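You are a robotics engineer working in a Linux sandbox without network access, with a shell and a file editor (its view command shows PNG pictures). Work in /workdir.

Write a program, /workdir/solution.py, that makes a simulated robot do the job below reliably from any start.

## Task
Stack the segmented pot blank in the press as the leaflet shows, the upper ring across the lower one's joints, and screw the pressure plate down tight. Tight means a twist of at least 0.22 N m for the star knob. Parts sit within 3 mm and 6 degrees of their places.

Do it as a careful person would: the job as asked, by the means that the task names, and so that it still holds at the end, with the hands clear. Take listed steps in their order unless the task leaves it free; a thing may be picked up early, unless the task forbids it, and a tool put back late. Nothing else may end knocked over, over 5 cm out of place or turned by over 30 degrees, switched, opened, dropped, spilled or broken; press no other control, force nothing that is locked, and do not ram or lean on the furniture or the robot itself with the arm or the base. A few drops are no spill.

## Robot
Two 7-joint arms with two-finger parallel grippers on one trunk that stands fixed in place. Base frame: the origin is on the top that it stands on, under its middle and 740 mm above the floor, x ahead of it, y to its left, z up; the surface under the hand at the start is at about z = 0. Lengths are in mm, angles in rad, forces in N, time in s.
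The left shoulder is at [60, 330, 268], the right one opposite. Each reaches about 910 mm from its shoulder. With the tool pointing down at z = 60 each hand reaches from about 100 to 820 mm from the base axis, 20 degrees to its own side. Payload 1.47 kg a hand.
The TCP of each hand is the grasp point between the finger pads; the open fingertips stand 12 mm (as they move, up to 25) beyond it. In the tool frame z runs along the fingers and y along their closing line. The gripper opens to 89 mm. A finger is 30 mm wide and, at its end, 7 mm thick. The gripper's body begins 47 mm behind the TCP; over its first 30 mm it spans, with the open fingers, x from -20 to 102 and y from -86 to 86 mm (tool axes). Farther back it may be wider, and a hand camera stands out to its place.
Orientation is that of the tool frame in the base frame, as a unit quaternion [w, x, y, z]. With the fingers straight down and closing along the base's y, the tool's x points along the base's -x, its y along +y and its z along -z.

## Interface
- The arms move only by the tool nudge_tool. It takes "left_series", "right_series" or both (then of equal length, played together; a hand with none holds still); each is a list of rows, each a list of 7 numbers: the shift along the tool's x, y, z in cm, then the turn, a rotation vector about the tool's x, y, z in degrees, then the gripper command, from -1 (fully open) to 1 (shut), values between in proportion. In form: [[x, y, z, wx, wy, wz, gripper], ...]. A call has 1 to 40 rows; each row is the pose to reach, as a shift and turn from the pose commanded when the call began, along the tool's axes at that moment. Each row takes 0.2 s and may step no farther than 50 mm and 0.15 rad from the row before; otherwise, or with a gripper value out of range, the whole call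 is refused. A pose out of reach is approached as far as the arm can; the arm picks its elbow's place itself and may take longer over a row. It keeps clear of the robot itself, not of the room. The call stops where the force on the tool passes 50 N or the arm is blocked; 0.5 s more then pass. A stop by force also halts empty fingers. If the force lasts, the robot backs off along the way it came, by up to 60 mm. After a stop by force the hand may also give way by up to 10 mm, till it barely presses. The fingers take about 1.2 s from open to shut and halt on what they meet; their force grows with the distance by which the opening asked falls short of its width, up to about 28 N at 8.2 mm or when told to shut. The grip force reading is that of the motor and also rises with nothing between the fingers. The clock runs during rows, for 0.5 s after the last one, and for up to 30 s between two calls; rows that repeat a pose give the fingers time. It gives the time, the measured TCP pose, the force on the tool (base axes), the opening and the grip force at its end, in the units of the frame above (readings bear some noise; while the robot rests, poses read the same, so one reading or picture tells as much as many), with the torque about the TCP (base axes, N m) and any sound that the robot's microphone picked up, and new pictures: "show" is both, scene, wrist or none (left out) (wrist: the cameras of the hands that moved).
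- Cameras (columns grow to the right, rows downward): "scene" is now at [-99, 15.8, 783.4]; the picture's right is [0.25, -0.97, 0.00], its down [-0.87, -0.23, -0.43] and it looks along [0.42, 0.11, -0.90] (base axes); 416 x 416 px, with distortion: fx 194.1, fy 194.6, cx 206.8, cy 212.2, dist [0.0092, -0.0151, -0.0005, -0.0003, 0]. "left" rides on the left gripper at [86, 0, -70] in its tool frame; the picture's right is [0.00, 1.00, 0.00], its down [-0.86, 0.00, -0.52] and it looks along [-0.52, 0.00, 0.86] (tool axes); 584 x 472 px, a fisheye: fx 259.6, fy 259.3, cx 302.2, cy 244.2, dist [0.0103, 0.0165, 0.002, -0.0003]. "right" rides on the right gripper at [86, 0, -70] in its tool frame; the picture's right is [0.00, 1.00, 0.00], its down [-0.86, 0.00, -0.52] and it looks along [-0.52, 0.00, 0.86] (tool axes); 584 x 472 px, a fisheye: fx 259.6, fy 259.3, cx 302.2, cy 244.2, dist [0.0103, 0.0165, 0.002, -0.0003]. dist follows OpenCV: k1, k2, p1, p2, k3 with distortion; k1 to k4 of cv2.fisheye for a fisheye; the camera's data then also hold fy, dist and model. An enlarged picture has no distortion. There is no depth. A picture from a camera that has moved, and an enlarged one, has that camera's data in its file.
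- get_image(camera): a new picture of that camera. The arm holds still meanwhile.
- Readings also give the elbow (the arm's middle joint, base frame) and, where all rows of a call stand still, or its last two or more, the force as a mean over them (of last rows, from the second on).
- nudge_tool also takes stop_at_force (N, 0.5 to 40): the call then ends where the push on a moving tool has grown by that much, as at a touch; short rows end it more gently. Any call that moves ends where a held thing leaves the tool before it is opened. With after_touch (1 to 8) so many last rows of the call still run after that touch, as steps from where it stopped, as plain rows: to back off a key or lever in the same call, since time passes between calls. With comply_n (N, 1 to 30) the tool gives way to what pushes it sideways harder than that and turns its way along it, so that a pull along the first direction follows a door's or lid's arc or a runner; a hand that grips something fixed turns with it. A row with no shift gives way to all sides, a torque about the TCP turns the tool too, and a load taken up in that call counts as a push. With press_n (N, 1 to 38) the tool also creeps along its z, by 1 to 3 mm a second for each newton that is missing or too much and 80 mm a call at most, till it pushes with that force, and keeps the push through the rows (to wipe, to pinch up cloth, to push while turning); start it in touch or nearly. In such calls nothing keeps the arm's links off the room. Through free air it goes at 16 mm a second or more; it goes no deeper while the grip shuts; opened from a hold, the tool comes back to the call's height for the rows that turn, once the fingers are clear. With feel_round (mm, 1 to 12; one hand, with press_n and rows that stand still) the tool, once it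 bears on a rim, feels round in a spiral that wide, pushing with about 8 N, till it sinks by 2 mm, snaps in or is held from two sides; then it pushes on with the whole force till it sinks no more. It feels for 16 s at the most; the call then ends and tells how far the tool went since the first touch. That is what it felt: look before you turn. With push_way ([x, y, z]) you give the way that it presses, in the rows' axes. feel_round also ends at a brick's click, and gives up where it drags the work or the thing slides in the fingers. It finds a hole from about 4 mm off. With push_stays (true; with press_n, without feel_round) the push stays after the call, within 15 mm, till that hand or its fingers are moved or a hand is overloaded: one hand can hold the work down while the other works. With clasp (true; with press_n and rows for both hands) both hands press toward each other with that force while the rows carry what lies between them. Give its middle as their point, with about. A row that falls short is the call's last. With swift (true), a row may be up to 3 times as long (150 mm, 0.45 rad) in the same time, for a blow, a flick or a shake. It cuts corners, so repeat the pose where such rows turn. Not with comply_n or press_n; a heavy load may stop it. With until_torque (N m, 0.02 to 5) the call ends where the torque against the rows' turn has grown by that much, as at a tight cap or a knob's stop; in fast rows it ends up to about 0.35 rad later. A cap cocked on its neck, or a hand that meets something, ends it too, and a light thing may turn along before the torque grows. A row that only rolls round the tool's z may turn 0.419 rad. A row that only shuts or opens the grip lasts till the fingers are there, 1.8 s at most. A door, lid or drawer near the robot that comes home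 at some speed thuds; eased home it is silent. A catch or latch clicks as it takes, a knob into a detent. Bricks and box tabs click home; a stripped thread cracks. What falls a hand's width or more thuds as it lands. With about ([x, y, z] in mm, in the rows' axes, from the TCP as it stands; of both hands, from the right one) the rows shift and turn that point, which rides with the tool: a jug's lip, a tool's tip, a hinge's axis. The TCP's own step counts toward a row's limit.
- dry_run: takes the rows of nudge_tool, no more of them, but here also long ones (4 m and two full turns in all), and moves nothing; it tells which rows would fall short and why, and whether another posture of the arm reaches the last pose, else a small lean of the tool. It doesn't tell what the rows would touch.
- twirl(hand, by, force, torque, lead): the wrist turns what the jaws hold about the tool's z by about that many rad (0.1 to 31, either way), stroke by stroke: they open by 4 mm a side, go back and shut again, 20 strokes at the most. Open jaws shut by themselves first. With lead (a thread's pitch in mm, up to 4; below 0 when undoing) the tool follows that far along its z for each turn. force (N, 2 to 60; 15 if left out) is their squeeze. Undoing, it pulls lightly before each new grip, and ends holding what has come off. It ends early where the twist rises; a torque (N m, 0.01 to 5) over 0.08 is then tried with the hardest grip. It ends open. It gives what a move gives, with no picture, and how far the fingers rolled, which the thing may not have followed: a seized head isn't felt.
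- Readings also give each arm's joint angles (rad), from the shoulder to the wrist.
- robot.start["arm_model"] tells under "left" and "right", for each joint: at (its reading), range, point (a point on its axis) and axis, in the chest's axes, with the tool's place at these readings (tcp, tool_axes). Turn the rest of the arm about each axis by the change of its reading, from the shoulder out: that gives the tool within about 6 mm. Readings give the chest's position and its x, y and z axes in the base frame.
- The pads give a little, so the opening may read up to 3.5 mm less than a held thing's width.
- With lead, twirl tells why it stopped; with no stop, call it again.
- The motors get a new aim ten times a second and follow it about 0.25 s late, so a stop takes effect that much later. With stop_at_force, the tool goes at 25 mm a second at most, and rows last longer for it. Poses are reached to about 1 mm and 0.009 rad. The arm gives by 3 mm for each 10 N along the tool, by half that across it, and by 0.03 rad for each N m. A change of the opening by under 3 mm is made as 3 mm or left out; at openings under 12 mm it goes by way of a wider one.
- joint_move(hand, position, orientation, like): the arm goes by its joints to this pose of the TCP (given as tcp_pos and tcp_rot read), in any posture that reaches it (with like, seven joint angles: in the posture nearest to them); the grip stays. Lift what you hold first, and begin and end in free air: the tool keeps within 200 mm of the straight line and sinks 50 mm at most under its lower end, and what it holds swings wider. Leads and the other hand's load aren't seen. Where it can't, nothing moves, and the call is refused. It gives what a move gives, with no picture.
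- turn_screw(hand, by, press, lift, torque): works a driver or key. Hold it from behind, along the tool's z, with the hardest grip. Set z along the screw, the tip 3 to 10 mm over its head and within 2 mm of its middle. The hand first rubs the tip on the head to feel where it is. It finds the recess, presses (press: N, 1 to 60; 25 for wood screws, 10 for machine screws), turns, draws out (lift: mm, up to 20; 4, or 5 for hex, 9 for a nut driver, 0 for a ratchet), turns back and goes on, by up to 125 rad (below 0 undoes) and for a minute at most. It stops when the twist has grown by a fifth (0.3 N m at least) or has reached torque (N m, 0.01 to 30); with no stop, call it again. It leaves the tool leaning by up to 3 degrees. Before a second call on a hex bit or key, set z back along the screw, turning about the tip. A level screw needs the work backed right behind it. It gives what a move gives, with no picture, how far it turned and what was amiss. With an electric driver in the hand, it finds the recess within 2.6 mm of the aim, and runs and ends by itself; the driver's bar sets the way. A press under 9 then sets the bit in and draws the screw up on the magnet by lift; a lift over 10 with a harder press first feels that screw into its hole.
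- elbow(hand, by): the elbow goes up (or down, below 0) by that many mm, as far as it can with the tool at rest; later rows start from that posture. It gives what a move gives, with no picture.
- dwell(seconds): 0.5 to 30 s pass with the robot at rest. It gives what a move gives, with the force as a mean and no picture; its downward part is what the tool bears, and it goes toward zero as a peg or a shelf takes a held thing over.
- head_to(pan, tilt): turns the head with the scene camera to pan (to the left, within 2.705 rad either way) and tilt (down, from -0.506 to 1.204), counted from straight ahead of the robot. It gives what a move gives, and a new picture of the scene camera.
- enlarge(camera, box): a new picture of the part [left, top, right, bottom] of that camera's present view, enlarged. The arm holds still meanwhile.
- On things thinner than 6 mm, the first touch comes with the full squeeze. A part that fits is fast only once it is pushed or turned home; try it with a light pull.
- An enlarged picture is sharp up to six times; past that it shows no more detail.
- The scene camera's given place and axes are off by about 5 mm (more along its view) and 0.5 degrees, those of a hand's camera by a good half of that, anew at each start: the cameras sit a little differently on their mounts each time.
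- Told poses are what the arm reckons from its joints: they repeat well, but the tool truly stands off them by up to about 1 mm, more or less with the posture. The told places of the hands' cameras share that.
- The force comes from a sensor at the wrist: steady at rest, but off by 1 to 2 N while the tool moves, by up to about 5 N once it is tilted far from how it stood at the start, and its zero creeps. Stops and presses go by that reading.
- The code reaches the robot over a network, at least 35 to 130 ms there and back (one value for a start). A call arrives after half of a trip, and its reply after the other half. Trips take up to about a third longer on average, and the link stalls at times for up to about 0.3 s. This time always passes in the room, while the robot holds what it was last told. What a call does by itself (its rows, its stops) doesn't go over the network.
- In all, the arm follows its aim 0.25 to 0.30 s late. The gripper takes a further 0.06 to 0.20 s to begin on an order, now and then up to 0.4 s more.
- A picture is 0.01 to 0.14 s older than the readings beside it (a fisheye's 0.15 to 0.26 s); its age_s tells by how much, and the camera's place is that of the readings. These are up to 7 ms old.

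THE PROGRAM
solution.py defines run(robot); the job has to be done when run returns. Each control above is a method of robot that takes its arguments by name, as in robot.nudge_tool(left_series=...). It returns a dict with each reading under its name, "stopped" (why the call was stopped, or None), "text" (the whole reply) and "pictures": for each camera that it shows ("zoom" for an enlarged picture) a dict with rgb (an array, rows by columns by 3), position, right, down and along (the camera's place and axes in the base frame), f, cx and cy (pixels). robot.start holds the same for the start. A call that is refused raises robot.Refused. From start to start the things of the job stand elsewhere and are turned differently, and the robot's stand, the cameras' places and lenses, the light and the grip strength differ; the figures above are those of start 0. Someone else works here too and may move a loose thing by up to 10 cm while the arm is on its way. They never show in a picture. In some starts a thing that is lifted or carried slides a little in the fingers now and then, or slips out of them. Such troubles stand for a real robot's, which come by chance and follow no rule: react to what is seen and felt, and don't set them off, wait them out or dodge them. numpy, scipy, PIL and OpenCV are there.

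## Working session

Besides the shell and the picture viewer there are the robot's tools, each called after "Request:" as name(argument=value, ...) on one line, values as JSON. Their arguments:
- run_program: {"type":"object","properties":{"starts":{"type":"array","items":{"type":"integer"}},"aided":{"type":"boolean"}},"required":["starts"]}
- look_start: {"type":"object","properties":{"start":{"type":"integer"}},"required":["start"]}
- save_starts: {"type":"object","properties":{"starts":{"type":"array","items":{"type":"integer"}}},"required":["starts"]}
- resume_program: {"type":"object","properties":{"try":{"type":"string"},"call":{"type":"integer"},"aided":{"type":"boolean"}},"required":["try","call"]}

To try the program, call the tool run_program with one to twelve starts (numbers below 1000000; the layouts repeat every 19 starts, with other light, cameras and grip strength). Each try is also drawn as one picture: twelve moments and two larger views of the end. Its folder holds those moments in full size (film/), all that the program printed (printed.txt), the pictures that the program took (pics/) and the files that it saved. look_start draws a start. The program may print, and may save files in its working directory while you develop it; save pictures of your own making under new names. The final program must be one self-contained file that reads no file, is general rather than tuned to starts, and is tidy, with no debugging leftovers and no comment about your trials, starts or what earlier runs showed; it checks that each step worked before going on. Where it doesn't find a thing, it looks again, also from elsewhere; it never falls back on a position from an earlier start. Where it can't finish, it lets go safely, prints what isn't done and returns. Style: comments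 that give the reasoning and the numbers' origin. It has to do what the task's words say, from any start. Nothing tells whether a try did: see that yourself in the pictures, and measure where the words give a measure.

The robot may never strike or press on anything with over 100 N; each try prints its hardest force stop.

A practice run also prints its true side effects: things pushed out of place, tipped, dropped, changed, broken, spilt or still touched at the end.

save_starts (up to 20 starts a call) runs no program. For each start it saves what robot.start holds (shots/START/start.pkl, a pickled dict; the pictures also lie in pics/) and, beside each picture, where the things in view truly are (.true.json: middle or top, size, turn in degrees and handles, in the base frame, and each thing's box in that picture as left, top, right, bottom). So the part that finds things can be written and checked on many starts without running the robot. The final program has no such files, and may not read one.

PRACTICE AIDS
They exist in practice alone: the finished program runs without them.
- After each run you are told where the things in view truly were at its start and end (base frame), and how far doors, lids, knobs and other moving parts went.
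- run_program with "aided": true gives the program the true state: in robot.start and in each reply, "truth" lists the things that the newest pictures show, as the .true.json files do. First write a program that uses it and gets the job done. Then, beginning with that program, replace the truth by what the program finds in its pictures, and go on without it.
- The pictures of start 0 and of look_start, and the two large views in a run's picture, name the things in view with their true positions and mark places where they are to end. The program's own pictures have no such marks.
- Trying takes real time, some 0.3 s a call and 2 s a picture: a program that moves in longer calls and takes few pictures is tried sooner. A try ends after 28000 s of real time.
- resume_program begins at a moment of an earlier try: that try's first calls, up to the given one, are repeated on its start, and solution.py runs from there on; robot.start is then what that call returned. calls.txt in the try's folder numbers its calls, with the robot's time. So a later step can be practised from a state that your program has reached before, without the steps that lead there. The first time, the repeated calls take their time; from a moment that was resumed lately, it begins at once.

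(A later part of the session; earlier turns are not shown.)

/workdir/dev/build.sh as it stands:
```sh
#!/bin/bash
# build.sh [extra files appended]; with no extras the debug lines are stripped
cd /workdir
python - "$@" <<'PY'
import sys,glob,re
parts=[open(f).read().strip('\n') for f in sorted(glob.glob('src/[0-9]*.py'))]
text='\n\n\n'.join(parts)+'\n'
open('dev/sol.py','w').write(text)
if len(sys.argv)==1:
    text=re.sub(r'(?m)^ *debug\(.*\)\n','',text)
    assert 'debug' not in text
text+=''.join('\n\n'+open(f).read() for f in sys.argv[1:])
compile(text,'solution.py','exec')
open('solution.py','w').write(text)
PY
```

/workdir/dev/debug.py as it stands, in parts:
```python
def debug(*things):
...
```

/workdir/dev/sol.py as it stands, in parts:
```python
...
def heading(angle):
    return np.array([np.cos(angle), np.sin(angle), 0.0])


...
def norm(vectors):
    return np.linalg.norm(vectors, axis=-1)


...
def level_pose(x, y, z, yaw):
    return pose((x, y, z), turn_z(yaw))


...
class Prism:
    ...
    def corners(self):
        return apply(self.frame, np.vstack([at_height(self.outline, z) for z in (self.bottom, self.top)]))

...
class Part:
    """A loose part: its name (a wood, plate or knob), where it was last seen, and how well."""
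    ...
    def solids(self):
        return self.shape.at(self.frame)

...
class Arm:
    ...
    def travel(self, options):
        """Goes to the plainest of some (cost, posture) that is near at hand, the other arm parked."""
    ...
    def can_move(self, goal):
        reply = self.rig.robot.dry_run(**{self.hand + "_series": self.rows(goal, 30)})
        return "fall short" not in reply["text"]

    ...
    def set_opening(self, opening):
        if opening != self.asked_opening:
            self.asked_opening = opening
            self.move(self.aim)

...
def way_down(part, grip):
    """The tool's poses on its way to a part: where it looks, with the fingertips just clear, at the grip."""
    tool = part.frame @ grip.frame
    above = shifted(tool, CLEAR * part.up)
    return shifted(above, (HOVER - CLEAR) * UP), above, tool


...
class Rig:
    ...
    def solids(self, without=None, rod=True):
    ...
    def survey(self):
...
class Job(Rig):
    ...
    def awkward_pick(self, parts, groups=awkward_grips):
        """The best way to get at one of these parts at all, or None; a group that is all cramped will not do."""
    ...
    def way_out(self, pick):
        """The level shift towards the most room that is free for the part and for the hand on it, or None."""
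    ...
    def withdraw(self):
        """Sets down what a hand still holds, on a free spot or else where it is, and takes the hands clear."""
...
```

View /workdir/runs/030_start42/film.png

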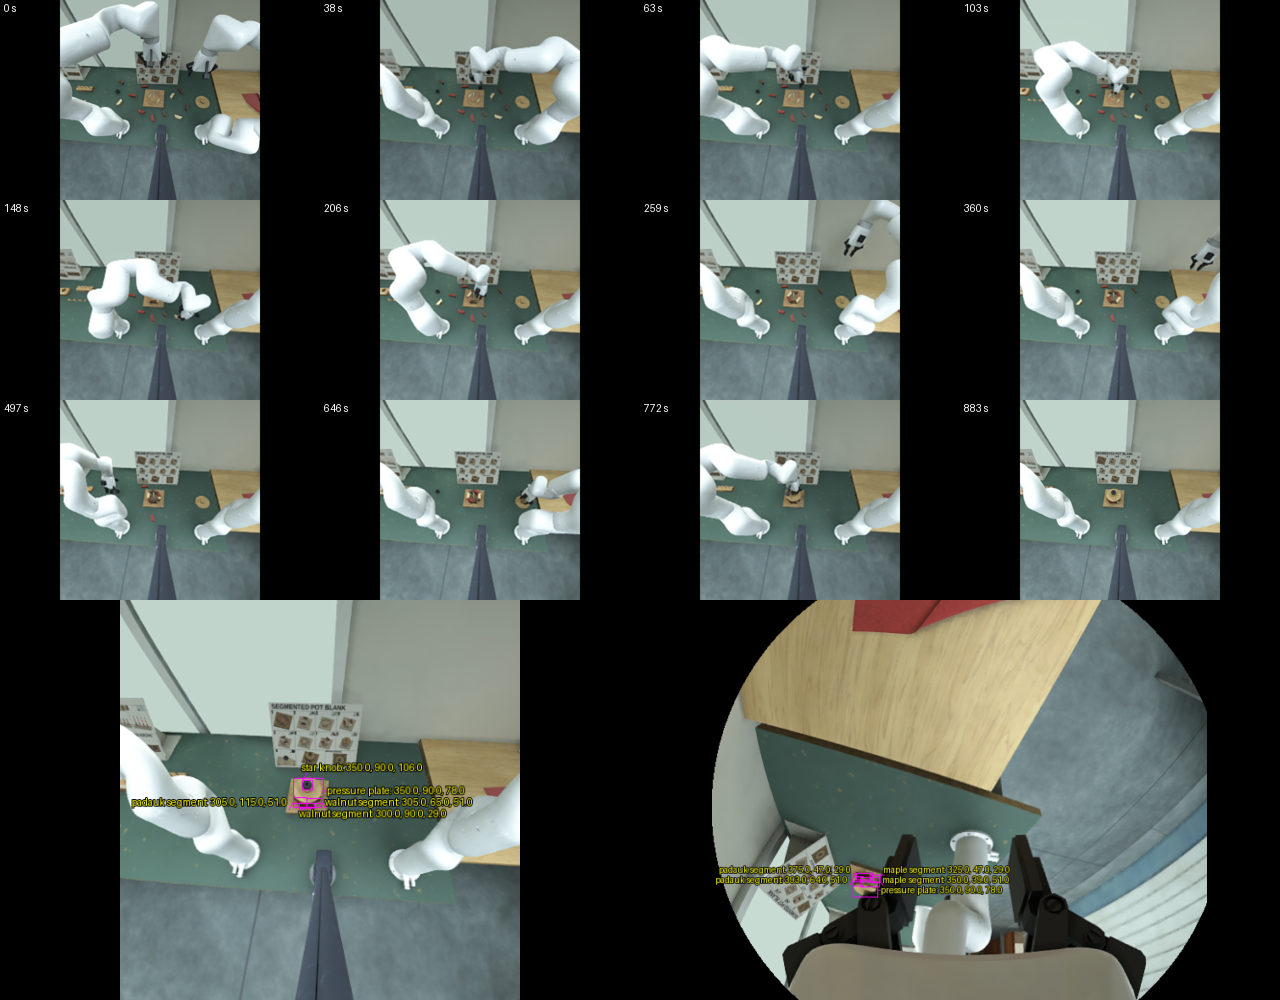

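```bash
cd /workdir; cat > dev/feet.py <<'E'
def run(robot):
    job=Job(robot); job.survey()
    side=1 if job.press[1,3]<100 else -1
    def tag(p): return '%s%4.1f(%4d,%3d,%3d,%d)'%(p.arm.hand[0],p.cost,np.degrees(p.tag[1]),np.degrees(p.tag[2]),p.tag[3],p.tag[4]) if p else '-'
    real=list(job.loose)
    def attempt(pick):
        arm,part=pick.arm,pick.part; part.failed.add(pick.tag)
        try:
            arm.set_opening(pick.opening); arm.travel(pick.postures)
            return 'OK' if arm.can_move(way_down(part,pick.grip)[2]) else 'nodown'
        except Trouble as t: return 'notravel'
    for r in (105,92):
      for az in (-100,-50,0,50,100):
        c=np.array([60,330*side,0])+r*heading(np.radians(az*side))
        for rel in (90,-90,45,-45,-70):
            part=Part('maple',level_pose(*c[:2],0,np.radians(az*side+rel)))
            if norm(part.solids()[0].corners()[:,:2]-[60,330*side]).min()<68: continue
            job.loose=[p for p in real if norm(p.middle-part.middle)>130]+[part]; row=[]
            for k in range(3):
                pick=job.awkward_pick([part])
                if not pick: row.append('-'); break
                res=attempt(pick); row.append(tag(pick)+res)
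                if res=='OK': break
            if res!='OK' or k:
                for k in range(2):
                    pick=job.awkward_pick([part],pressing_grips)
                    if not pick: row.append('press -'); break
                    res=attempt(pick); row.append('press '+tag(pick)+res+' way %s'%job.way_out(pick))
                    if res=='OK': break
            debug('FOOT',r,az,rel,' '.join(row))
    job.loose=real
    job.withdraw()
E
dev/build.sh dev/debug.py dev/feet.py
```

```text
(no output)
```

Request:
run_program(starts=[42,43])

```text
start 42: the program ran to its end; ended at 1450 s after 594 calls; force stops 0; side effects: none; picture: runs/031_start42/film.png
truly, at the start (base frame, mm): walnut segment middle [522.0, 453.0, 11.0], turned -128.0 degrees; walnut segment middle [200.0, -13.0, 11.0], turned 22.0 degrees; maple segment middle [121.0, 417.0, 11.0], turned 158.0 degrees; maple segment middle [174.0, -135.0, 11.0], turned 75.0 degrees; padauk segment middle [151.0, 87.0, 11.0], turned 21.0 degrees; padauk segment middle [367.0, 302.0, 11.0], turned -100.0 degrees; walnut segment middle [276.0, -217.0, 11.0], turned -16.0 degrees; walnut segment middle [449.0, -169.0, 11.0], turned -146.0 degrees; maple segment middle [280.0, 408.0, 11.0], turned 153.0 degrees; maple segment middle [388.0, -82.0, 11.0], turned -28.0 degrees; padauk segment middle [484.0, 201.0, 11.0], turned -80.0 degrees; padauk segment middle [200.0, 191.0, 11.0], turned 74.0 degrees; pressure plate middle [340.0, -369.0, 16.0], turned -72.0 degrees; star knob middle [400.0, 460.0, 12.0], turned -157.0 degrees; leaflet middle [625.0, 74.0, 133.0], turned -88.0 degrees
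truly, at the end (base frame, mm): walnut segment middle [522.0, 453.0, 11.0], turned -128.0 degrees; walnut segment middle [200.0, -13.0, 11.0], turned 22.0 degrees; maple segment middle [121.0, 417.0, 11.0], turned 158.0 degrees; maple segment middle [174.0, -135.0, 11.0], turned 75.0 degrees; padauk segment middle [151.0, 87.0, 11.0], turned 21.0 degrees; padauk segment middle [367.0, 302.0, 11.0], turned -100.0 degrees; walnut segment middle [276.0, -217.0, 11.0], turned -16.0 degrees; walnut segment middle [449.0, -169.0, 11.0], turned -146.0 degrees; maple segment middle [280.0, 408.0, 11.0], turned 153.0 degrees; maple segment middle [388.0, -82.0, 11.0], turned -28.0 degrees; padauk segment middle [484.0, 201.0, 11.0], turned -80.0 degrees; padauk segment middle [218.0, 189.0, 11.0], turned 49.0 degrees; pressure plate middle [340.0, -369.0, 16.0], turned -72.0 degrees; star knob middle [400.0, 460.0, 12.0], turned -157.0 degrees; cork guard middle [275.0, 735.0, 12.0], turned 90.0 degrees; cork guard middle [275.0, 790.0, 12.0], turned 90.0 degrees

start 43: the program ran to its end; ended at 1231 s after 641 calls; force stops 0; side effects: none; picture: runs/031_start43/film.png
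truly, at the start (base frame, mm): walnut segment middle [200.0, 358.0, 11.0], turned 149.0 degrees; walnut segment middle [129.0, -160.0, 11.0], turned 132.0 degrees; maple segment middle [273.0, 533.0, 11.0], turned -142.0 degrees; maple segment middle [193.0, -75.0, 11.0], turned 165.0 degrees; padauk segment middle [293.0, -38.0, 11.0], turned -71.0 degrees; padauk segment middle [444.0, 386.0, 11.0], turned -139.0 degrees; walnut segment middle [395.0, -87.0, 11.0], turned 82.0 degrees; walnut segment middle [458.0, 19.0, 11.0], turned -42.0 degrees; maple segment middle [437.0, 630.0, 11.0], turned 92.0 degrees; maple segment middle [200.0, 198.0, 11.0], turned 81.0 degrees; padauk segment middle [425.0, 498.0, 11.0], turned -167.0 degrees; padauk segment middle [280.0, 466.0, 11.0], turned 177.0 degrees; pressure plate middle [382.0, -220.0, 16.0], turned 94.0 degrees; star knob middle [340.0, 384.0, 12.0], turned 82.0 degrees; leaflet middle [624.0, 190.0, 133.0], turned -90.0 degrees
truly, at the end (base frame, mm): walnut segment middle [200.0, 358.0, 11.0], turned 149.0 degrees; walnut segment middle [129.0, -160.0, 11.0], turned 132.0 degrees; maple segment middle [273.0, 533.0, 11.0], turned -142.0 degrees; maple segment middle [193.0, -75.0, 11.0], turned 165.0 degrees; padauk segment middle [293.0, -38.0, 11.0], turned -71.0 degrees; padauk segment middle [444.0, 386.0, 11.0], turned -139.0 degrees; walnut segment middle [395.0, -87.0, 11.0], turned 82.0 degrees; walnut segment middle [458.0, 19.0, 11.0], turned -42.0 degrees; maple segment middle [437.0, 630.0, 11.0], turned 92.0 degrees; maple segment middle [200.0, 198.0, 11.0], turned 81.0 degrees; padauk segment middle [425.0, 498.0, 11.0], turned -167.0 degrees; padauk segment middle [280.0, 466.0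, 11.0], turned 177.0 degrees; pressure plate middle [382.0, -220.0, 16.0], turned 94.0 degrees; star knob middle [340.0, 384.0, 12.0], turned 82.0 degrees; cork guard middle [275.0, 835.0, 12.0], turned 90.0 degrees; steel spike middle [410.0, 840.0, 52.0], turned 90.0 degrees
```

```bash
cd /workdir; grep FOOT runs/031_start42/debug.txt | cut -c1-220; echo; grep FOOT runs/031_start43/debug.txt | cut -c1-220
```

```text
87 FOOT 105 -100 90 r 1.4( -90, 16,  6,8)OK
92 FOOT 105 -100 -90 r 2.4(  90, 16, -6,8)OK
101 FOOT 105 -100 45 r 4.2( 180,-29,-15,8)OK
108 FOOT 105 -100 -45 r 4.7(   0, 16, 15,8)OK
130 FOOT 105 -100 -70 r 5.8(  90, 29, -6,8)OK
143 FOOT 105 -50 90 r 0.2( -90, 16,  6,8)OK
147 FOOT 105 -50 -90 r 1.5(  90, 29, -6,8)OK
155 FOOT 105 -50 45 r 3.7(   0, 29, 15,8)OK
160 FOOT 105 -50 -45 r 3.7( 180,-29,-15,8)OK
229 FOOT 105 -50 -70 r 6.6(  90, 16, -6,8)notravel r 6.1( -90,-45,  6,8)OK press r 3.5(  90, 29,  0,0)OK way [ 38.97114317 -22.5          0.        ]
238 FOOT 105 0 90 r 0.6( -90, 29, 12,8)OK
253 FOOT 105 0 -90 l 4.2(  90, 29, -6,8)OK
261 FOOT 105 0 45 l 4.6( 180,-45,-15,8)OK
280 FOOT 105 0 -45 r 4.5( 180,-29,-15,8)OK
368 FOOT 105 0 -70 r 6.6(   0, 16, 15,8)notravel r 5.3(   0, 14, 24,5)notravel r 6.5( 180,-45,-15,8)OK press r 3.6(  45, 29,  0,0)OK way [43.46666218 11.64685703  0.        ]
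384 FOOT 105 50 90 l 2.7( -90, 29, 12,8)OK
392 FOOT 105 50 -90 l 3.8( -90,-45,  6,8)OK
413 FOOT 105 50 45 l 4.0( 180,-29,-24,5)OK
424 FOOT 105 50 -45 l 4.9( 180,-45,-15,8)OK
444 FOOT 105 50 -70 l 7.0( 180,-45,-15,8)OK
458 FOOT 105 100 90 l 1.6( -90, 29, 12,8)OK
462 FOOT 105 100 -90 l 3.6(  90, 29, -6,8)OK
470 FOOT 105 100 45 l 4.6( 180,-45,-15,8)OK
492 FOOT 105 100 -45 l 3.8( 180,-29,-24,5)OK
514 FOOT 105 100 -70 l 6.7( -90,-45,  6,8)OK
532 FOOT 92 -100 90 r 2.2( -90, 16, 12,8)OK
537 FOOT 92 -100 -90 r 4.3(  90, 29, -6,8)OK
599 FOOT 92 -100 45 r 5.5(   0, 14, 24,5)notravel r 5.4(   0, 29, 24,5)OK press r 5.5( 315, 29,  0,0)OK way [-11.64685703 -43.46666218   0.        ]
713 FOOT 92 -100 -70 r 8.6(  90, 29, -6,8)notravel r 9.3(  90, 16, -6,8)notravel r 9.1( -90,-45,  6,8)OK press l 5.7(  90, 45,  0,0)OK way [ 11.64685703 -43.46666218   0.        ]
730 FOOT 92 -50 90 r 1.0( -90, 29, 12,8)OK
734 FOOT 92 -50 -90 r 4.3(  90, 29, -6,8)OK
758 FOOT 92 -50 45 r 4.7(   0, 29, 24,5)OK
853 FOOT 92 -50 -70 r 9.3(  90, 16, -6,8)notravel r 9.2(  90, 29, -6,8)notravel r 8.9( -90,-45,  6,8)notravel press r 5.6( 270,-45,  0,0)nodown way [ 38.97114317 -22.5          0.        ] press r 6.0( 225,-45,  0,0)OK w
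867 FOOT 92 0 90 l 3.0( -90, 29, 12,8)OK
881 FOOT 92 0 -90 r 4.5(  90, 29, -6,8)OK
963 FOOT 92 0 45 l 8.2( 180,-45,-15,8)notravel l 7.4(   0, 29, 24,5)OK press l 4.0( 315, 45,  0,0)nodown way [45.  0.  0.] press l 5.0( 135,-45,  0,0)nodown way [45.  0.  0.]
1107 FOOT 92 0 -70 r 9.7(  90, 16, -6,8)notravel r 8.3(   0, 14, 24,5)notravel r 9.6( 180,-45,-15,8)notravel press r 6.6(  45, 29,  0,0)notravel way [43.46666218 11.64685703  0.        ] press r 6.5(  45, 45,  0,0)nodown
1123 FOOT 92 50 90 l 3.1(  90,-45,-12,8)OK
1151 FOOT 92 50 -90 l 6.4(  90, 29, -6,8)OK
1183 FOOT 92 50 45 l 8.4( 180,-45,-15,8)OK
1271 FOOT 92 50 -70 r 9.9(   0, 29, 15,8)notravel l11.0(  90, 29, -6,8)OK press l 5.1(  90, 45,  0,0)OK way [31.81980515 31.81980515  0.        ]
1279 FOOT 92 100 90 l 2.5( -90, 29, 12,8)OK
1299 FOOT 92 100 -90 l 6.4(  90, 29, -6,8)OK
1324 FOOT 92 100 45 l 7.6( 180,-45,-15,8)OK
1446 FOOT 92 100 -70 l 9.5( -90,-45,  6,8)notravel l10.5(  90, 29, -6,8)notravel l10.1( 180,-45,-15,8)OK press l 5.1(  90, 45,  0,0)OK way [-22.5         38.97114317   0.        ]

80 FOOT 105 -100 90 l 0.9( -90, 16,  6,8)OK
84 FOOT 105 -100 -90 l 2.3(  90, 16, -6,8)OK
91 FOOT 105 -100 45 l 4.6(   0, 16, 15,8)OK
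99 FOOT 105 -100 -45 l 3.9(   0, 29, 15,8)OK
197 FOOT 105 -100 -70 l 5.8(  90, 29, -6,8)notravel l 6.5(  90, 16, -6,8)notravel l 6.3(   0, 29, 15,8)OK press l 4.4(  45, 29,  0,0)OK way [-22.5         38.97114317   0.        ]
209 FOOT 105 -50 90 l 0.2( -90, 16,  6,8)OK
213 FOOT 105 -50 -90 l 1.4(  90, 29, -6,8)OK
220 FOOT 105 -50 45 l 3.6( 180,-29,-15,8)OK
225 FOOT 105 -50 -45 l 3.7(   0, 29, 15,8)OK
248 FOOT 105 -50 -70 l 5.6(  90, 29, -6,8)OK
334 FOOT 105 0 90 l 8.0( 180,-45,-15,8)notravel l 7.8(   0, 29, 24,5)notravel l 8.2( 180,-29,-24,5)notravel press l 5.3( 315, 45,  0,0)OK way None
425 FOOT 105 0 -90 l 8.0(   0,-45,-15,8)notravel l 7.8( 180, 29, 24,5)notravel l 8.2(   0,-29,-24,5)notravel press l 5.3( 135, 45,  0,0)OK way None
433 FOOT 105 0 45 l 3.4(   0, 29, 24,5)OK
433 FOOT 105 0 -45 -
433 FOOT 105 0 -70 -
433 FOOT 105 50 90 -
433 FOOT 105 50 -90 -
433 FOOT 105 50 45 -
433 FOOT 105 50 -45 -
433 FOOT 105 50 -70 -
569 FOOT 105 100 90 r10.7( 180, 29, 24,5)notravel r10.2(   0,-29,-24,5)notravel r10.6( 180, 29, 21,5)notravel press r 2.8( 270, 45,  0,0)OK way [-11.64685703 -43.46666218   0.        ]
690 FOOT 105 100 -90 r10.2(   0, 29, 24,5)notravel r10.2( 180,-29,-24,5)notravel r10.6(   0, 29, 21,5)notravel press r 2.8(  90, 45,  0,0)OK way [-11.64685703 -43.46666218   0.        ]
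713 FOOT 105 100 45 r 7.3(  90,-45,-12,8)OK
718 FOOT 105 100 -45 r 4.6( 180,-45,-15,8)OK
737 FOOT 105 100 -70 r 6.8( 180,-45,-15,8)OK
755 FOOT 92 -100 90 l 2.2( -90, 16, 12,8)OK
759 FOOT 92 -100 -90 l 4.3(  90, 29, -6,8)OK
784 FOOT 92 -100 45 l 5.4(   0, 14, 24,5)OK
869 FOOT 92 -100 -70 l 8.3(  90, 29, -6,8)notravel l 9.2(  90, 16, -6,8)notravel l 9.4(   0, 29, 15,8)nodown press l 5.7( 225,-45,  0,0)OK way [-22.5         38.97114317   0.        ]
878 FOOT 92 -50 90 l 0.5( -90, 29, 12,8)OK
882 FOOT 92 -50 -90 l 4.2(  90, 29, -6,8)OK
905 FOOT 92 -50 45 l 5.0(   0, 29, 24,5)OK
929 FOOT 92 -50 -70 l 8.3(  90, 29, -6,8)OK
929 FOOT 92 0 90 -
929 FOOT 92 0 -90 -
963 FOOT 92 0 45 l 6.4(   0, 29, 24,5)OK
963 FOOT 92 0 -70 -
963 FOOT 92 50 90 -
963 FOOT 92 50 -90 -
963 FOOT 92 50 45 -
963 FOOT 92 50 -70 -
963 FOOT 92 100 90 -
963 FOOT 92 100 -90 -
1112 FOOT 92 100 45 r10.5(  90,-45,-12,8)notravel r11.2( -90, 29, 12,8)notravel r11.3(  90,-29,-12,8)notravel press r 6.2( 270, 45,  0,0)OK way [-11.64685703 -43.46666218   0.        ]
1226 FOOT 92 100 -70 r10.2( 180,-45,-15,8)notravel r 9.7( 180,-29,-24,5)notravel r11.3( 180,-29,-15,8)notravel press r 5.4(  45, 45,  0,0)OK way [ 11.64685703 -43.46666218   0.        ]
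```

```bash
cd /workdir; cat src/10_geometry.py
```

```text
"""Stacks the segmented pot blank in the press and screws the pressure plate down.

Lengths are in mm, angles in rad, forces in N, all in the base frame unless said otherwise.
"""
from contextlib import suppress
from functools import cached_property
from itertools import product, zip_longest

import cv2
import numpy as np
from scipy.ndimage import gaussian_filter, map_coordinates
from scipy.spatial.transform import Rotation

# ------------------------------------------------------------------------------------------------
# The kit, as measured in close pictures from several sides
# ------------------------------------------------------------------------------------------------
SEG_LENGTH, SEG_WIDTH, SEG_HEIGHT = 71.0, 24.0, 22.0
RING_RADIUS = 50.0                      # from the rod to a segment's middle, and to a label's
LABEL_SIZE = (14.0, 36.0)
BOARD_HALF, BOARD_TOP = 95.0, 18.0
FENCE_HEIGHT = 4.0                      # the sloped walls of the channel that takes the lower ring
ROD_RADIUS, ROD_TOP, ROD_PITCH = 5.0, 108.0, 1.5
PLATE_RADIUS, PLATE_THICK, HUB_RADIUS, HUB_TOP, PLATE_BORE = 66.0, 12.0, 20.0, 32.0, 5.4
KNOB_HEIGHT, KNOB_WIDTH, BOSS_RADIUS, BOSS_HEIGHT = 24.0, 44.0, 11.0, 12.0
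LEAFLET_HALF, LEAFLET_DEPTH, LEAFLET_TOP, LEAFLET_LEAN = 210.0, 193.0, 265.0, 0.47

# The leaflet: pairs go in this order on their labels, then in the same order on top, where each
# wood lies 30 degrees anticlockwise (from above) of its lower self, across a joint.
WOODS = ("walnut", "maple", "padauk")
UPPER_TURN = np.radians(30)

HANDS = ("left", "right")
UP = np.array([0.0, 0.0, 1.0])


class Trouble(Exception):
    """A step went wrong; it may be tried again."""


class Slipped(Trouble):
    def __init__(self, pick):
        super().__init__(f"the {pick.part.name} slipped out of the fingers")
        self.pick = pick


class Unreachable(Trouble):
    """An arm could not get to a pose; another grip or the other arm may do."""


# ------------------------------------------------------------------------------------------------
# Geometry
# ------------------------------------------------------------------------------------------------
def turn(vector):
    return Rotation.from_rotvec(vector).as_matrix()


def turn_z(angle):
    return turn([0.0, 0.0, angle])


def turn_between(a, b):
    """The rotation vector that takes the axes a to the axes b, given along a."""
    return Rotation.from_matrix(a.T @ b).as_rotvec()


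def wrap(angle, period=2 * np.pi):
    return (angle + period / 2) % period - period / 2


def heading(angle):
    return np.array([np.cos(angle), np.sin(angle), 0.0])


def azimuth(vector):
    return np.arctan2(vector[1], vector[0])


def norm(vectors):
    return np.linalg.norm(vectors, axis=-1)


def unit(vectors):
    return vectors / (norm(vectors)[..., None] + 1e-12)


def pose(place=(0.0, 0.0, 0.0), axes=np.eye(3)):
    matrix = np.eye(4)
    matrix[:3, :3], matrix[:3, 3] = axes, place
    return matrix


def poses(moves):
    """Many poses, from rows of a shift and a rotation vector."""
    matrices = np.tile(np.eye(4), (len(moves), 1, 1))
    matrices[:, :3, :3], matrices[:, :3, 3] = turn(moves[:, 3:]), moves[:, :3]
    return matrices


def level_pose(x, y, z, yaw):
    return pose((x, y, z), turn_z(yaw))


def shifted(matrix, by):
    return pose(by) @ matrix


def inverse(matrix):
    return np.linalg.inv(matrix)


def turned_about(point, vector, matrix):
    return pose(point, turn(vector)) @ shifted(matrix, -point)


def apply(matrix, points):
    return np.asarray(points, float) @ matrix[:3, :3].T + matrix[:3, 3]


def apply_each(matrices, points):
    return points @ np.swapaxes(matrices[:, :3, :3], 1, 2) + matrices[:, None, :3, 3]


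def tool_axes(camera_side, lean=0.0):
    """Fingers down, the camera towards that azimuth, the body leaning to the camera's side."""
    return turn_z(camera_side) @ np.diag([1.0, -1.0, -1.0]) @ turn([0.0, -lean, 0.0])


def rectangle(x0, x1, y0, y1):
    return np.array([[x0, y0], [x1, y0], [x1, y1], [x0, y1]], float)


def circle(radius, corners=36):
    angles = np.arange(corners) * 2 * np.pi / corners
    return np.c_[radius * np.cos(angles), radius * np.sin(angles)]


def at_height(outline, z):
    return np.c_[outline, np.full(len(outline), z)]


class Prism:
    """A convex, anticlockwise outline drawn out from one height to another, set at a pose."""

    def __init__(self, outline, bottom, top, frame=np.eye(4)):
        self.outline, self.bottom, self.top, self.frame = outline, bottom, top, frame
        sides = np.roll(outline, -1, axis=0) - outline
        normals = unit(np.c_[sides[:, 1], -sides[:, 0]])
        self.normals = np.vstack([at_height(normals, 0.0), UP, -UP])
        self.offsets = np.r_[(normals * outline).sum(1), top, -bottom]

    def moved(self, frame):
        return Prism(self.outline, self.bottom, self.top, frame @ self.frame)

    def corners(self):
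        return apply(self.frame, np.vstack([at_height(self.outline, z) for z in (self.bottom, self.top)]))

    def distance(self, points):
        """Distance from the nearest face's plane: exact over a face, too small past an edge."""
        return (apply(inverse(self.frame), points) @ self.normals.T - self.offsets).max(-1)

    def hides(self, eye, points, shrink):
        """Whether the lines of sight from the eye to the points pass through the shrunk prism."""
        back = inverse(self.frame)
        eye, points = apply(back, eye), apply(back, points)
        rates = (points - eye) @ self.normals.T
        rates[np.abs(rates) < 1e-9] = 1e-9
        crossings = (self.offsets - shrink - self.normals @ eye) / rates
        enter = np.where(rates < 0, crossings, 0.0).max(1)
        leave = np.where(rates > 0, crossings, 1.0).min(1)
        return np.maximum(enter, 0.0) < np.minimum(leave, 1.0)
```

```bash
cd /workdir; cat src/20_vision.py
```

```text
# ------------------------------------------------------------------------------------------------
# Seeing
# ------------------------------------------------------------------------------------------------
# A colour is told by three logs of ratios to the green bench's, which takes out the camera's cast
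# and the light: red over green, blue over green, and green alone. Shade moves the last one most,
# so it counts less.
COLOURS = {"walnut": (0.41, -0.04, -0.2), "maple": (0.32, -0.16, 0.7), "padauk": (0.87, -0.06, -0.25),
           "plate": (0.38, -0.26, 0.4), "knob": (0.19, 0.1, -0.4)}
BENCH_COLOUR, PAPER_COLOUR, BOARD_COLOUR = (0.0, 0.0, 0.0), (0.2, 0.05, 0.7), (0.4, -0.2, 0.3)
SHADE = np.array([0.04, -0.1, -0.8])        # a side face is that much darker and, having no sheen, warmer than a top
LOOKS_LIKE = {"plate": ("plate", "maple", "board")}     # when it lies aslant, no colour tells it from these
COLOUR_WEIGHTS = np.array([1.0, 1.0, 0.3])
LEVEL_SPREADS = (5, 5, 1e-3, 1e-5, 1e-5, 0.1)       # for fit_edges: a thing that lies flat at a known height
SEARCH_STEPS = np.array([1.2, 1.2, 1.2, 0.035, 0.035, 0.035])
FIELD_OF_VIEW = 1.0         # the fisheye's picture fades out this far off its axis


def project(lens, frame, points):
    """Pixels of points for a camera at this frame, by the lens data that come with a picture."""
    local = (np.asarray(points, float) - frame[:3, 3]) @ frame[:3, :3]
    flat = local[..., :2]
    if lens.get("model") == "fisheye":
        off_axis = norm(flat) + 1e-9
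        angle = np.arctan2(off_axis, local[..., 2])
        flat = flat * (angle * np.polyval([*lens["dist"][::-1], 1], angle ** 2) / off_axis)[..., None]
    else:
        flat = flat / np.maximum(local[..., 2:], 1.0)
    return flat * [lens["f"], lens.get("fy", lens["f"])] + [lens["cx"], lens["cy"]]


def hand_solids(tcp, opening):
    """What of the hand stands in its camera's view, with 1.5 mm to spare."""
    tip = tip_length(opening) + 1.5
    inner = opening / 2 - 1.5
    finger = Prism(np.array([[inner, -60], [inner + 35, -60], [inner + 10, tip], [inner, tip]]), -16.5, 16.5, SIDEWAYS)
    body = Prism(rectangle(-20, 36, -70, 70), -130, -45)
    return [solid.moved(tcp) for solid in (finger, finger.moved(level_pose(0, 0, 0, np.pi)), body)]


class View:
    """A picture from a hand's camera, with where that camera truly was."""

    def __init__(self, picture, mount, hand):
        axes = Rotation.from_matrix(np.c_[picture["right"], picture["down"], picture["along"]]).as_matrix()
        self.lens, self.told, self.mount, self.hand = picture, pose(picture["position"], axes), mount, hand
        self.smooth = cv2.GaussianBlur(picture["rgb"].astype(np.float32), (0, 0), 1.0)
        self.roots = np.sqrt(self.smooth)       # has about the same grain in the dark as in the light

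    @property
    def frame(self):
        return self.told @ self.mount

    @property
    def eye(self):
        return self.frame[:3, 3]

    def pixels(self, points):
        return project(self.lens, self.frame, points)

    def sample(self, image, points):
        pixels = self.pixels(points).astype(np.float32)
        flat = pixels.reshape(len(pixels), -1, 2)
        values = cv2.remap(image, flat[..., 0], flat[..., 1], cv2.INTER_LINEAR, borderMode=cv2.BORDER_REPLICATE)
        return values.reshape(pixels.shape[:-1] + image.shape[2:])

    def point_at(self, pixel, z):
        """Where the line of sight through a fisheye's pixel meets that height."""
        lens = self.lens
        flat = (pixel - [lens["cx"], lens["cy"]]) / [lens["f"], lens["fy"]]
        angle = norm(flat)
        for _ in range(4):
            angle = norm(flat) / np.polyval([*lens["dist"][::-1], 1], min(angle, 1.5) ** 2)
        ray = self.frame[:3, :3] @ np.r_[unit(flat) * np.sin(angle), np.cos(angle)]
        return self.eye + ray * (z - self.eye[2]) / min(ray[2], -1e-3)

    def shows(self, points, solids=()):
        pixels, size = self.pixels(points), self.smooth.shape[1::-1]
        shown = ((pixels > 3) & (pixels < np.subtract(size, 4))).all(1)
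        shown &= unit(points - self.eye) @ self.frame[:3, 2] > np.cos(FIELD_OF_VIEW)
        for solid in [*self.hand, *solids]:
            shown &= ~solid.hides(self.eye, points, BEVEL + 0.1)
        return shown

    @cached_property
    def colours(self):
        """The picture as ratios to the bench, which is the least red of all that is lit."""
        red, green, blue = np.moveaxis(np.log(self.smooth + 4), 2, 0)
        logs = np.dstack([red - green, blue - green, green])
        lit = logs[green > np.log(30)]
        return logs - np.median(lit[lit[:, 0] < np.percentile(lit[:, 0], 6) + 0.1], axis=0)

    def cover(self, solids, margin):
        """A mask of the pixels that the solids take up, widened by that many pixels."""
        mask = np.zeros(self.smooth.shape[:2], np.uint8)
        for solid in solids:
            corners = solid.corners()
            between = np.linspace(corners, np.roll(corners, 1, axis=0), 8).reshape(-1, 3)   # lines bend in a fisheye
            if (unit(between - self.eye) @ self.frame[:3, 2]).min() > -0.3:
                hull = cv2.convexHull(np.round(self.pixels(between)).astype(np.int32))
                cv2.fillConvexPoly(mask, hull, 1)
                cv2.polylines(mask, [hull], True, 1, 2 * margin + 1)
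        return mask > 0

    def edges_in_sight(self, shape, frame, solids):
        return shape.edges[self.shows(apply(frame, shape.edges[:, :3]), [*shape.at(frame), *solids])]

    def contrasts(self, edges, frames):
        """For each of many frames of a shape, the step in colour across each of these edges."""
        points = apply_each(frames, edges[:, :3])
        sights, directions = points - self.eye, edges[:, 3:] @ np.swapaxes(frames[:, :3, :3], 1, 2)
        half = unit(np.cross(sights, directions)) * norm(sights)[..., None] / self.lens["f"]
        return norm(self.sample(self.roots, points + half) - self.sample(self.roots, points - half))

    def edge_planes(self, points, directions, reach):
        """Looks for an edge within reach across each point; gives its plane of sight and contrast."""
        across = unit(np.cross(points - self.eye, directions))
        pixel = norm(points - self.eye) / self.lens["f"]            # in mm, at each point
        reach = np.maximum(reach, 2 * pixel)
        steps = np.linspace(-1, 1, 2 * int(np.clip((reach / pixel).max() * 1.5, 4, 30)) + 1)
        offsets = reach[:, None] * steps
        line = points[:, None] + offsets[..., None] * across[:, None]
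        half = (across * pixel[:, None])[:, None]
        jumps = sum(self.sample(self.roots, place + half) - self.sample(self.roots, place - half)
                    for place in (line + 0.8 * i * directions[:, None] for i in (-1, 0, 1))) / 3
        jumps = norm(jumps)
        best = np.clip((jumps * np.exp(-0.5 * steps ** 2)).argmax(1), 1, len(steps) - 2)
        rows = np.arange(len(points))
        before, peak, after = (jumps[rows, best + i] for i in (-1, 0, 1))
        between = np.clip(0.5 * (before - after) / np.minimum(before - 2 * peak + after, -1e-6), -1, 1)
        found = points + (offsets[rows, best] + between * reach * (steps[1] - steps[0]))[:, None] * across
        return unit(np.cross(found - self.eye, directions)), np.where(peak >= np.maximum(before, after), peak, 0.0)


def fit_edges(views, shape, guess, spreads, reaches, solids=(), mount_spreads=(1e-6,) * 6):
    """Moves a shape until its edges lie on those in the pictures.

    The spreads tell how far the guess may be off, along and about its own axes; with those of the
    mount, the camera's seat on the hand is fitted too. The edges are looked for within each of the
    reaches in turn. Gives the frame, and the share of the edges in sight that were found in place.
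    """
    frame, moved, share = guess, np.zeros(12), 0.0
    stiffness = np.diag(1 / np.r_[spreads, mount_spreads] ** 2)
    for reach in reaches:
        sights, in_sight = [], 0
        for view in views:
            edges = view.edges_in_sight(shape, frame, solids)
            in_sight += len(edges)
            if len(edges):
                normals, contrast = view.edge_planes(apply(frame, edges[:, :3]), edges[:, 3:] @ frame[:3, :3].T, reach)
                clear = contrast > 0.2          # a few times the grain
                sights.append((view, edges[clear, :3], normals[clear] @ view.frame[:3, :3]))
        if sum(len(points) for _, points, _ in sights) < 12:
            return frame, 0.0
        for _ in range(5):
            errors, rates = [], []
            for view, points, normals in sights:
                to_camera = inverse(view.frame) @ frame
                seen, own_normals = apply(to_camera, points), normals @ to_camera[:3, :3]
                errors.append((seen * normals).sum(1))
                rates.append(np.c_[own_normals, np.cross(points, own_normals), -normals, np.cross(normals, seen)])
            errors, rates = np.concatenate(errors), np.vstack(rates)
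            # Wrong edges count less and less; neighbouring points err alike, hence the 1 mm each.
            weighed = rates.T / (1 + (errors / (0.3 * reach)) ** 2)
            step = -np.linalg.solve(weighed @ rates + stiffness, weighed @ errors + stiffness @ moved)
            moved += step
            frame = frame @ pose(step[:3], turn(step[3:6]))
            for view in views:
                view.mount = view.mount @ pose(step[6:9], turn(step[9:]))
        share = (np.abs(errors) < 0.8).sum() / in_sight
    return frame, share


def edge_scorer(views, shape, guess, solids):
    """A function that rates frames near the guess by the contrast along their edges; None if too few show."""
    sights = [(view, view.edges_in_sight(shape, guess, solids)) for view in views]
    sights = [(view, edges) for view, edges in sights if len(edges)]
    if sum(len(edges) for _, edges in sights) < 12:
        return None
    return lambda frames: np.sqrt(np.hstack([view.contrasts(edges, frames) for view, edges in sights])).mean(1)


def locate(views, shape, guess, spreads, solids=()):
    """Finds a shape within three spreads of a guess; gives its frame and how clearly it shows.

    Among other wood an edge is easily taken for its neighbour, so whole frames are compared, 1.2 mm
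    apart at a segment's end. The clarity is how many times more contrast the best one's edges have
    than the usual one's: about 1.2 by chance, 2 for a thing among other wood, 3 on the bench.
    """
    counts = (3 * np.array(spreads) / SEARCH_STEPS).astype(int)
    moves = np.array(list(product(*(range(-count, count + 1) for count in counts)))) * SEARCH_STEPS
    frames, by_edges = guess @ poses(moves), edge_scorer(views, shape, guess, solids)
    if by_edges is None:
        return guess, 0.0
    scores = by_edges(frames)
    scores /= np.median(scores)
    best = np.argmax(scores - 0.03 * ((moves / spreads) ** 2).sum(1))
    return fit_edges(views, shape, frames[best], np.minimum(spreads, SEARCH_STEPS), (2, 1.5), solids)[0], scores[best]


def blobs(mask):
    """The outlines, in pixels, of the mask's patches that are about convex."""
    mask = cv2.morphologyEx(mask.astype(np.uint8), cv2.MORPH_OPEN, np.ones((3, 3), np.uint8))
    for contour in cv2.findContours(mask, cv2.RETR_EXTERNAL, cv2.CHAIN_APPROX_SIMPLE)[0]:
        if cv2.contourArea(contour) > max(40, 0.7 * cv2.contourArea(cv2.convexHull(contour))):
            yield contour[:, 0].astype(float)


def match_outline(view, outline, shape, floor=0.0):
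    """The frame at which a shape best makes that outline, and the misfit in mm.

    Two convex outlines are compared by how far they reach in each direction. A shift and an even
    swelling, which blur makes, are taken out of the difference; the rest is the misfit.
    """
    ways = circle(1.0, 24)
    basis = np.c_[ways, np.ones(len(ways))]
    spans = (outline @ ways.T).max(0) + 0.5
    centre = np.linalg.lstsq(basis, spans, rcond=None)[0][:2]
    half_height = shape.solids[0].top / 2
    middle = view.point_at(centre, floor + half_height)
    pixel = norm(middle - view.eye) / view.lens["f"]
    corners = np.vstack([solid.corners() for solid in shape.solids if solid.top < ROD_TOP])
    frames = np.array([level_pose(*middle[:2], floor, yaw) @ rest
                       for rest in shape.rests for yaw in np.arange(0, shape.period, np.radians(3))])
    differences = spans - (view.pixels(apply_each(frames, corners)) @ ways.T).max(1)
    fits = differences @ np.linalg.pinv(basis).T
    fits[:, 2] = np.clip(fits[:, 2], -0.5, 1.5)
    misfits = np.sqrt(((differences - fits @ basis.T) ** 2).mean(1)) * pixel
    misfits *= np.where(frames[:, 2, 2] > 0.9, 1.0, 1.3)        # lying flat is much the likeliest
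    best = misfits.argmin()
    return shifted(frames[best], view.point_at(centre + fits[best, :2], middle[2]) - middle), misfits[best]


def is_wood(colours):
    red, blue, _ = np.moveaxis(colours, -1, 0)
    return (red > 0.2) & (blue < 0.4 * red - 0.08)      # warm: white and grey things have more blue


def is_bench(colours):
    return np.abs(colours[..., 0]) < 0.1


def colour_name(colour, names):
    return min(names, key=lambda name: norm((colour - COLOURS[name]) * COLOUR_WEIGHTS))


def top_colour(view, part, solids=()):
    """The colour where the middle of a part's upper face should be; None if that is out of sight."""
    x, y = np.meshgrid(np.linspace(-16, 16, 9), (-5, 0, 5))
    points = part.middle + np.outer(x, part.frame[:3, 0]) + np.outer(y, np.cross(UP, part.frame[:3, 0]))
    points += part.shape.middle
    points = points[view.shows(points, solids)]
    return np.median(view.sample(view.colours, points), axis=0) if len(points) > 8 else None


def find_parts(view, hidden):
    """The loose parts that a whole fisheye picture shows on the bench, outside the hidden solids."""
    red, blue, green = np.moveaxis(view.colours, 2, 0)
    free = ~view.cover(hidden, 1)
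    wood, bright = is_wood(view.colours), green > 0.2
    grey = red + blue + 0.25 * np.clip(-green, 0, 0.6) > 0.2
    # Parts that touch make one patch, so each colour is tried by itself as well. Glare bleaches
    # maple and lightens the knob, so wider masks follow the narrow ones.
    tries = [(wood, PLATE), (wood & bright, PLATE), (wood, SEGMENT), (wood & (red > 0.6), SEGMENT),
             (wood & (red < 0.6) & ~bright, SEGMENT), (wood & bright, SEGMENT), (red > 0.15, SEGMENT),
             (grey & ~wood & (green < -0.05), KNOB), (grey & ~wood & (green < 0.4), KNOB)]
    parts = []
    for mask, shape in tries:
        for outline in blobs(mask & free):
            frame, misfit = match_outline(view, outline, shape)
            pixel = norm(frame[:3, 3] - view.eye) / view.lens["f"]
            corners = shape.solids[0].moved(frame).corners()
            coarse = pixel > 3 or unit(view.eye - frame[:3, 3])[2] < 0.35       # far off, or seen at under 20 degrees
            if coarse or misfit > 1.3 + 0.7 * pixel or view.shows(corners).mean() < 0.75:
                continue
            name = "plate" if shape is PLATE else "knob"
            if shape is SEGMENT:
                colour = top_colour(view, Part(WOODS[0], frame))
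                name = None if colour is None or colour[1] > 0.05 else colour_name(colour, WOODS)     # not white
            part = Part(name, frame, misfit + pixel)
            if name and not any(part.overlaps(other) for other in parts):
                parts.append(part)
    return parts


def colour_votes(views, name, alike, solids, points):
    """How far the pictures agree that each point lies in a part of this name, from -2 to 1.

    What the known things that look alike account for, or the solids hide, counts neither way. Shade
    is deep between things, so brightness counts little.
    """
    shades = {key: colour + np.outer((0, 0.5, 1) if key in WOODS else 0, SHADE) for key, colour in COLOURS.items()}
    shades["board"] = [BOARD_COLOUR]
    own = np.vstack([shades.pop(key) for key in LOOKS_LIKE.get(name, [name])])
    others = np.vstack([*shades.values(), BENCH_COLOUR, PAPER_COLOUR])
    votes = []
    for view in views:
        to_own, to_others = (np.min([norm((view.colours - colour) * [1, 1, 0.15]) for colour in colours], axis=0)
                             for colours in (own, others))
        lead = np.clip((to_others - to_own) / 0.05, -1, 1).astype(np.float32)
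        votes.append(view.sample(np.where(view.cover(alike, 2), np.minimum(lead, 0), lead), points))
    votes = np.array(votes)
    near = gaussian_filter(votes.max(0), 3) > -0.97         # elsewhere the costly tests would change nothing
    votes[:, near] *= [view.shows(points[near], solids) for view in views]
    votes[:, near] -= np.min([solid.distance(points[near]) for solid in solids], axis=0) < -1
    return votes.mean(0)


def anneal(rate, frames, shape, steps, random, tilts=True):
    """Scatters copies of the frames by each step in turn, and keeps those that rate best, the best first."""
    for step in steps:
        moves = poses(random.normal(size=(1000, 6)) * step * SEARCH_STEPS * [1, 1, 1, 2 * tilts, tilts, 1])
        frames = frames[random.integers(len(frames), size=1000)] @ pose(shape.middle) @ moves @ pose(-shape.middle)
        frames = frames[np.argsort(-rate(frames))[:25]]
    return frames


def find_stray(views, name, alike, solids, centre, reach):
    """A part that lies anyhow within reach of the centre, from pictures of several sides; or None.

    Its bulk has to fill the room where the pictures agree on its colour, its edges to lie on edges,
    and it has to rest on something. The two ratings add up to 2 or more for a part, to 1.4 for
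    walnut that lies on walnut, and to under 1 for shadows and labels.
    """
    shape, random, cell = shape_of(name), np.random.default_rng(0), 3.0
    grid = np.moveaxis(np.mgrid[-reach:reach:cell, -reach:reach:cell, :ROD_TOP + 5:cell], 0, -1) + centre
    votes = colour_votes(views, name, alike, solids, grid)
    seeds = grid.reshape(-1, 3)[np.argsort(-gaussian_filter(votes, 2.5, mode="constant", cval=-1).ravel())[:600]]
    bulk = shape.middle + np.vstack([share * (shape.edges[::step, :3] - shape.middle)
                                     for share, step in ((0.92, 2), (0.5, 6))])

    def by_colour(frames):
        cells = (apply_each(frames, bulk) - grid[0, 0, 0]) / cell
        return map_coordinates(votes, np.moveaxis(cells, 2, 0), order=1, cval=-2).mean(1)

    def by_all(frames):
        # Pictures from above tell height least well, but things come to rest low.
        return by_colour(frames) + by_edges(frames) - 0.01 * (frames[:, 2, 3] + frames[:, 2, :3] @ shape.middle)

    found, bearers = [], [solid for solid in solids if solid.corners()[:, 2].max() <= ROD_TOP]      # not the leaflet
    # Colour tells little of how the knob is tilted, so some tries begin level, either way up.
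    for tilts, roll in [(False, 0), (False, np.pi)] * 2 + [(True, 0)] * 10:
        frames = poses(np.c_[random.choice(seeds, 1000), random.normal(size=(1000, 3)) * [2 * tilts, 2 * tilts, 2]])
        frames = frames @ pose(axes=turn([roll, 0, 0])) @ pose(-shape.middle)
        frames = anneal(by_colour, frames, shape, (1, 4, 3, 2.5, 2), random, tilts)
        for steps in ((2.5, 2, 1.5), (1.2, 0.8, 0.5, 0.3)):
            by_edges = edge_scorer(views, shape, frames[0], solids) or (lambda frames: np.zeros(len(frames)))
            frames = anneal(by_all, frames, shape, steps, random)
        colour, edges, total = (rate(frames[:1])[0] for rate in (by_colour, by_edges, by_all))
        outline = apply(frames[0], shape.edges[:, :3])
        gap = abs(min(outline[:, 2].min(), *(solid.distance(outline).min() for solid in bearers)))
        debug("    stray?", colour, edges, total, frames[0], gap)
        hub_down = shape is PLATE and frames[0][2, 2] < 0       # has much the same edges, but a disc falls flat
        if colour > 0 and colour + edges > 1.2 and gap < 5 and not hub_down:
            found.append((total - 0.02 * gap, Part(name, frames[0], studied=True)))
    if not found:
        return None
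    part = max(found, key=lambda entry: entry[0])[1]
    if shape is SEGMENT and part.frame[2, 2] < 0:           # its two faces are alike
        part.frame = turned_about(part.middle, np.pi * part.frame[:3, 1], part.frame)
    if not part.stray:
        part.frame = level_pose(*part.middle[:2], 0, azimuth(part.frame[:3, 0]))
    return part


def find_pattern(views, region, z, is_thing, regions, yaws):
    """Where on a level plane a thing meets the bench as a pattern says, and how well (up to 1).

    The pattern is a function of x and y in the thing's frame that gives the region that has to
    show the thing and the region that has to show the bench.
    """
    cell = 3.0
    xs, ys = np.arange(*region[:2], cell), np.arange(*region[2:], cell)
    points = np.dstack([*np.meshgrid(xs, ys), np.full((len(ys), len(xs)), z)])
    votes = np.zeros(points.shape[:2])
    for view in views:
        colours = view.sample(view.colours, points)
        near = unit(view.eye - points)[..., 2] > 0.5        # flat sights are coarse and often blocked
        votes += (1.0 * is_thing(colours) - is_bench(colours)) * near * view.shows(
            points.reshape(-1, 3)).reshape(votes.shape)
    x, y = np.meshgrid(np.arange(-45, 46) * cell, np.arange(-85, 86) * cell)
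    found = []
    for yaw in np.radians(yaws):
        thing, bench = regions(x * np.cos(yaw) + y * np.sin(yaw), y * np.cos(yaw) - x * np.sin(yaw))
        kernel = (1.0 * thing - bench) / (thing.sum() + bench.sum())
        scores = cv2.filter2D(np.clip(votes, -1, 1), -1, kernel, borderType=cv2.BORDER_CONSTANT)
        found.append((level_pose(*points.reshape(-1, 3)[scores.argmax(), :2], 0, yaw), scores.max()))
    return max(found, key=lambda entry: entry[1])


def find_press(views):
    """The press's frame: the board by its outline, then its quarter turn by the labels' colours."""
    def rim(x, y):
        out = np.maximum(np.abs(x), np.abs(y)) - BOARD_HALF
        return (out < 0) & (out > -15), (out > 0) & (out < 15)

    frame, score = find_pattern(views, (50, 700, -750, 750), BOARD_TOP, is_wood, rim, np.arange(-45, 45, 3))
    if score < 0.4:
        return None
    corners = PRESS.solids[0].moved(frame).corners()
    view = max(views, key=lambda view: view.shows(corners).mean() - norm(view.eye - frame[:3, 3]) / 1000)
    frame = fit_edges([view], PRESS, frame, LEVEL_SPREADS, (8, 5))[0]
    spots = np.array([[apply(level_pose(0, 0, BOARD_TOP, i * np.pi / 3), (RING_RADIUS + x, y, 0))
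                       for x in (-4, 4) for y in (-12, -4, 4, 12)] for i in range(6)])
    turns = [frame @ level_pose(0, 0, 0, quarter * np.pi / 2) for quarter in range(4)]
    misfits = [norm((np.median(view.sample(view.colours, apply(turned, spots)), axis=1)
                     - [COLOURS[wood] for wood in WOODS * 2]) * COLOUR_WEIGHTS).mean() for turned in turns]
    return turns[np.argmin(misfits)] if min(misfits) < 0.25 else None


def find_leaflet(views, press):
    """The leaflet's frame, by the line behind the press where the green bench turns into paper."""
    def is_paper(colours):
        return (colours > (0.1, -0.04, 0.0)).all(-1)

    def foot(x, y):
        margin = (x > 0) & (x < 8)          # the blank strip under the drawings
        beside = np.abs(y) - LEAFLET_HALF
        return margin & (beside < 0), (x < 0) & (x > -8) & (beside < 0) | margin & (beside > 0) & (beside < 40)

    x, y = press[:2, 3]
    frame, score = find_pattern(views, (x + 90, x + 340, y - 450, y + 450), 0, is_paper, foot, np.arange(-10, 11))
    return frame if score > 0.5 else None


def find_wall(views, leaflet):
    """The x up to which there is no wall: as far back as the leaflet stands or the bench shows."""
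    x, y = np.meshgrid(np.arange(0, 300, 3.0) + LEAFLET_DEPTH, np.arange(-600, 600, 10.0))
    points = leaflet[:3, 3] + np.c_[x.ravel(), y.ravel(), np.zeros(x.size)]
    bench = np.any([is_bench(view.sample(view.colours, points)) & view.shows(points) for view in views], axis=0)
    return leaflet[0, 3] + x[0, np.argmin(bench.reshape(x.shape).sum(0) > 15)]      # 15 points are 150 mm
```

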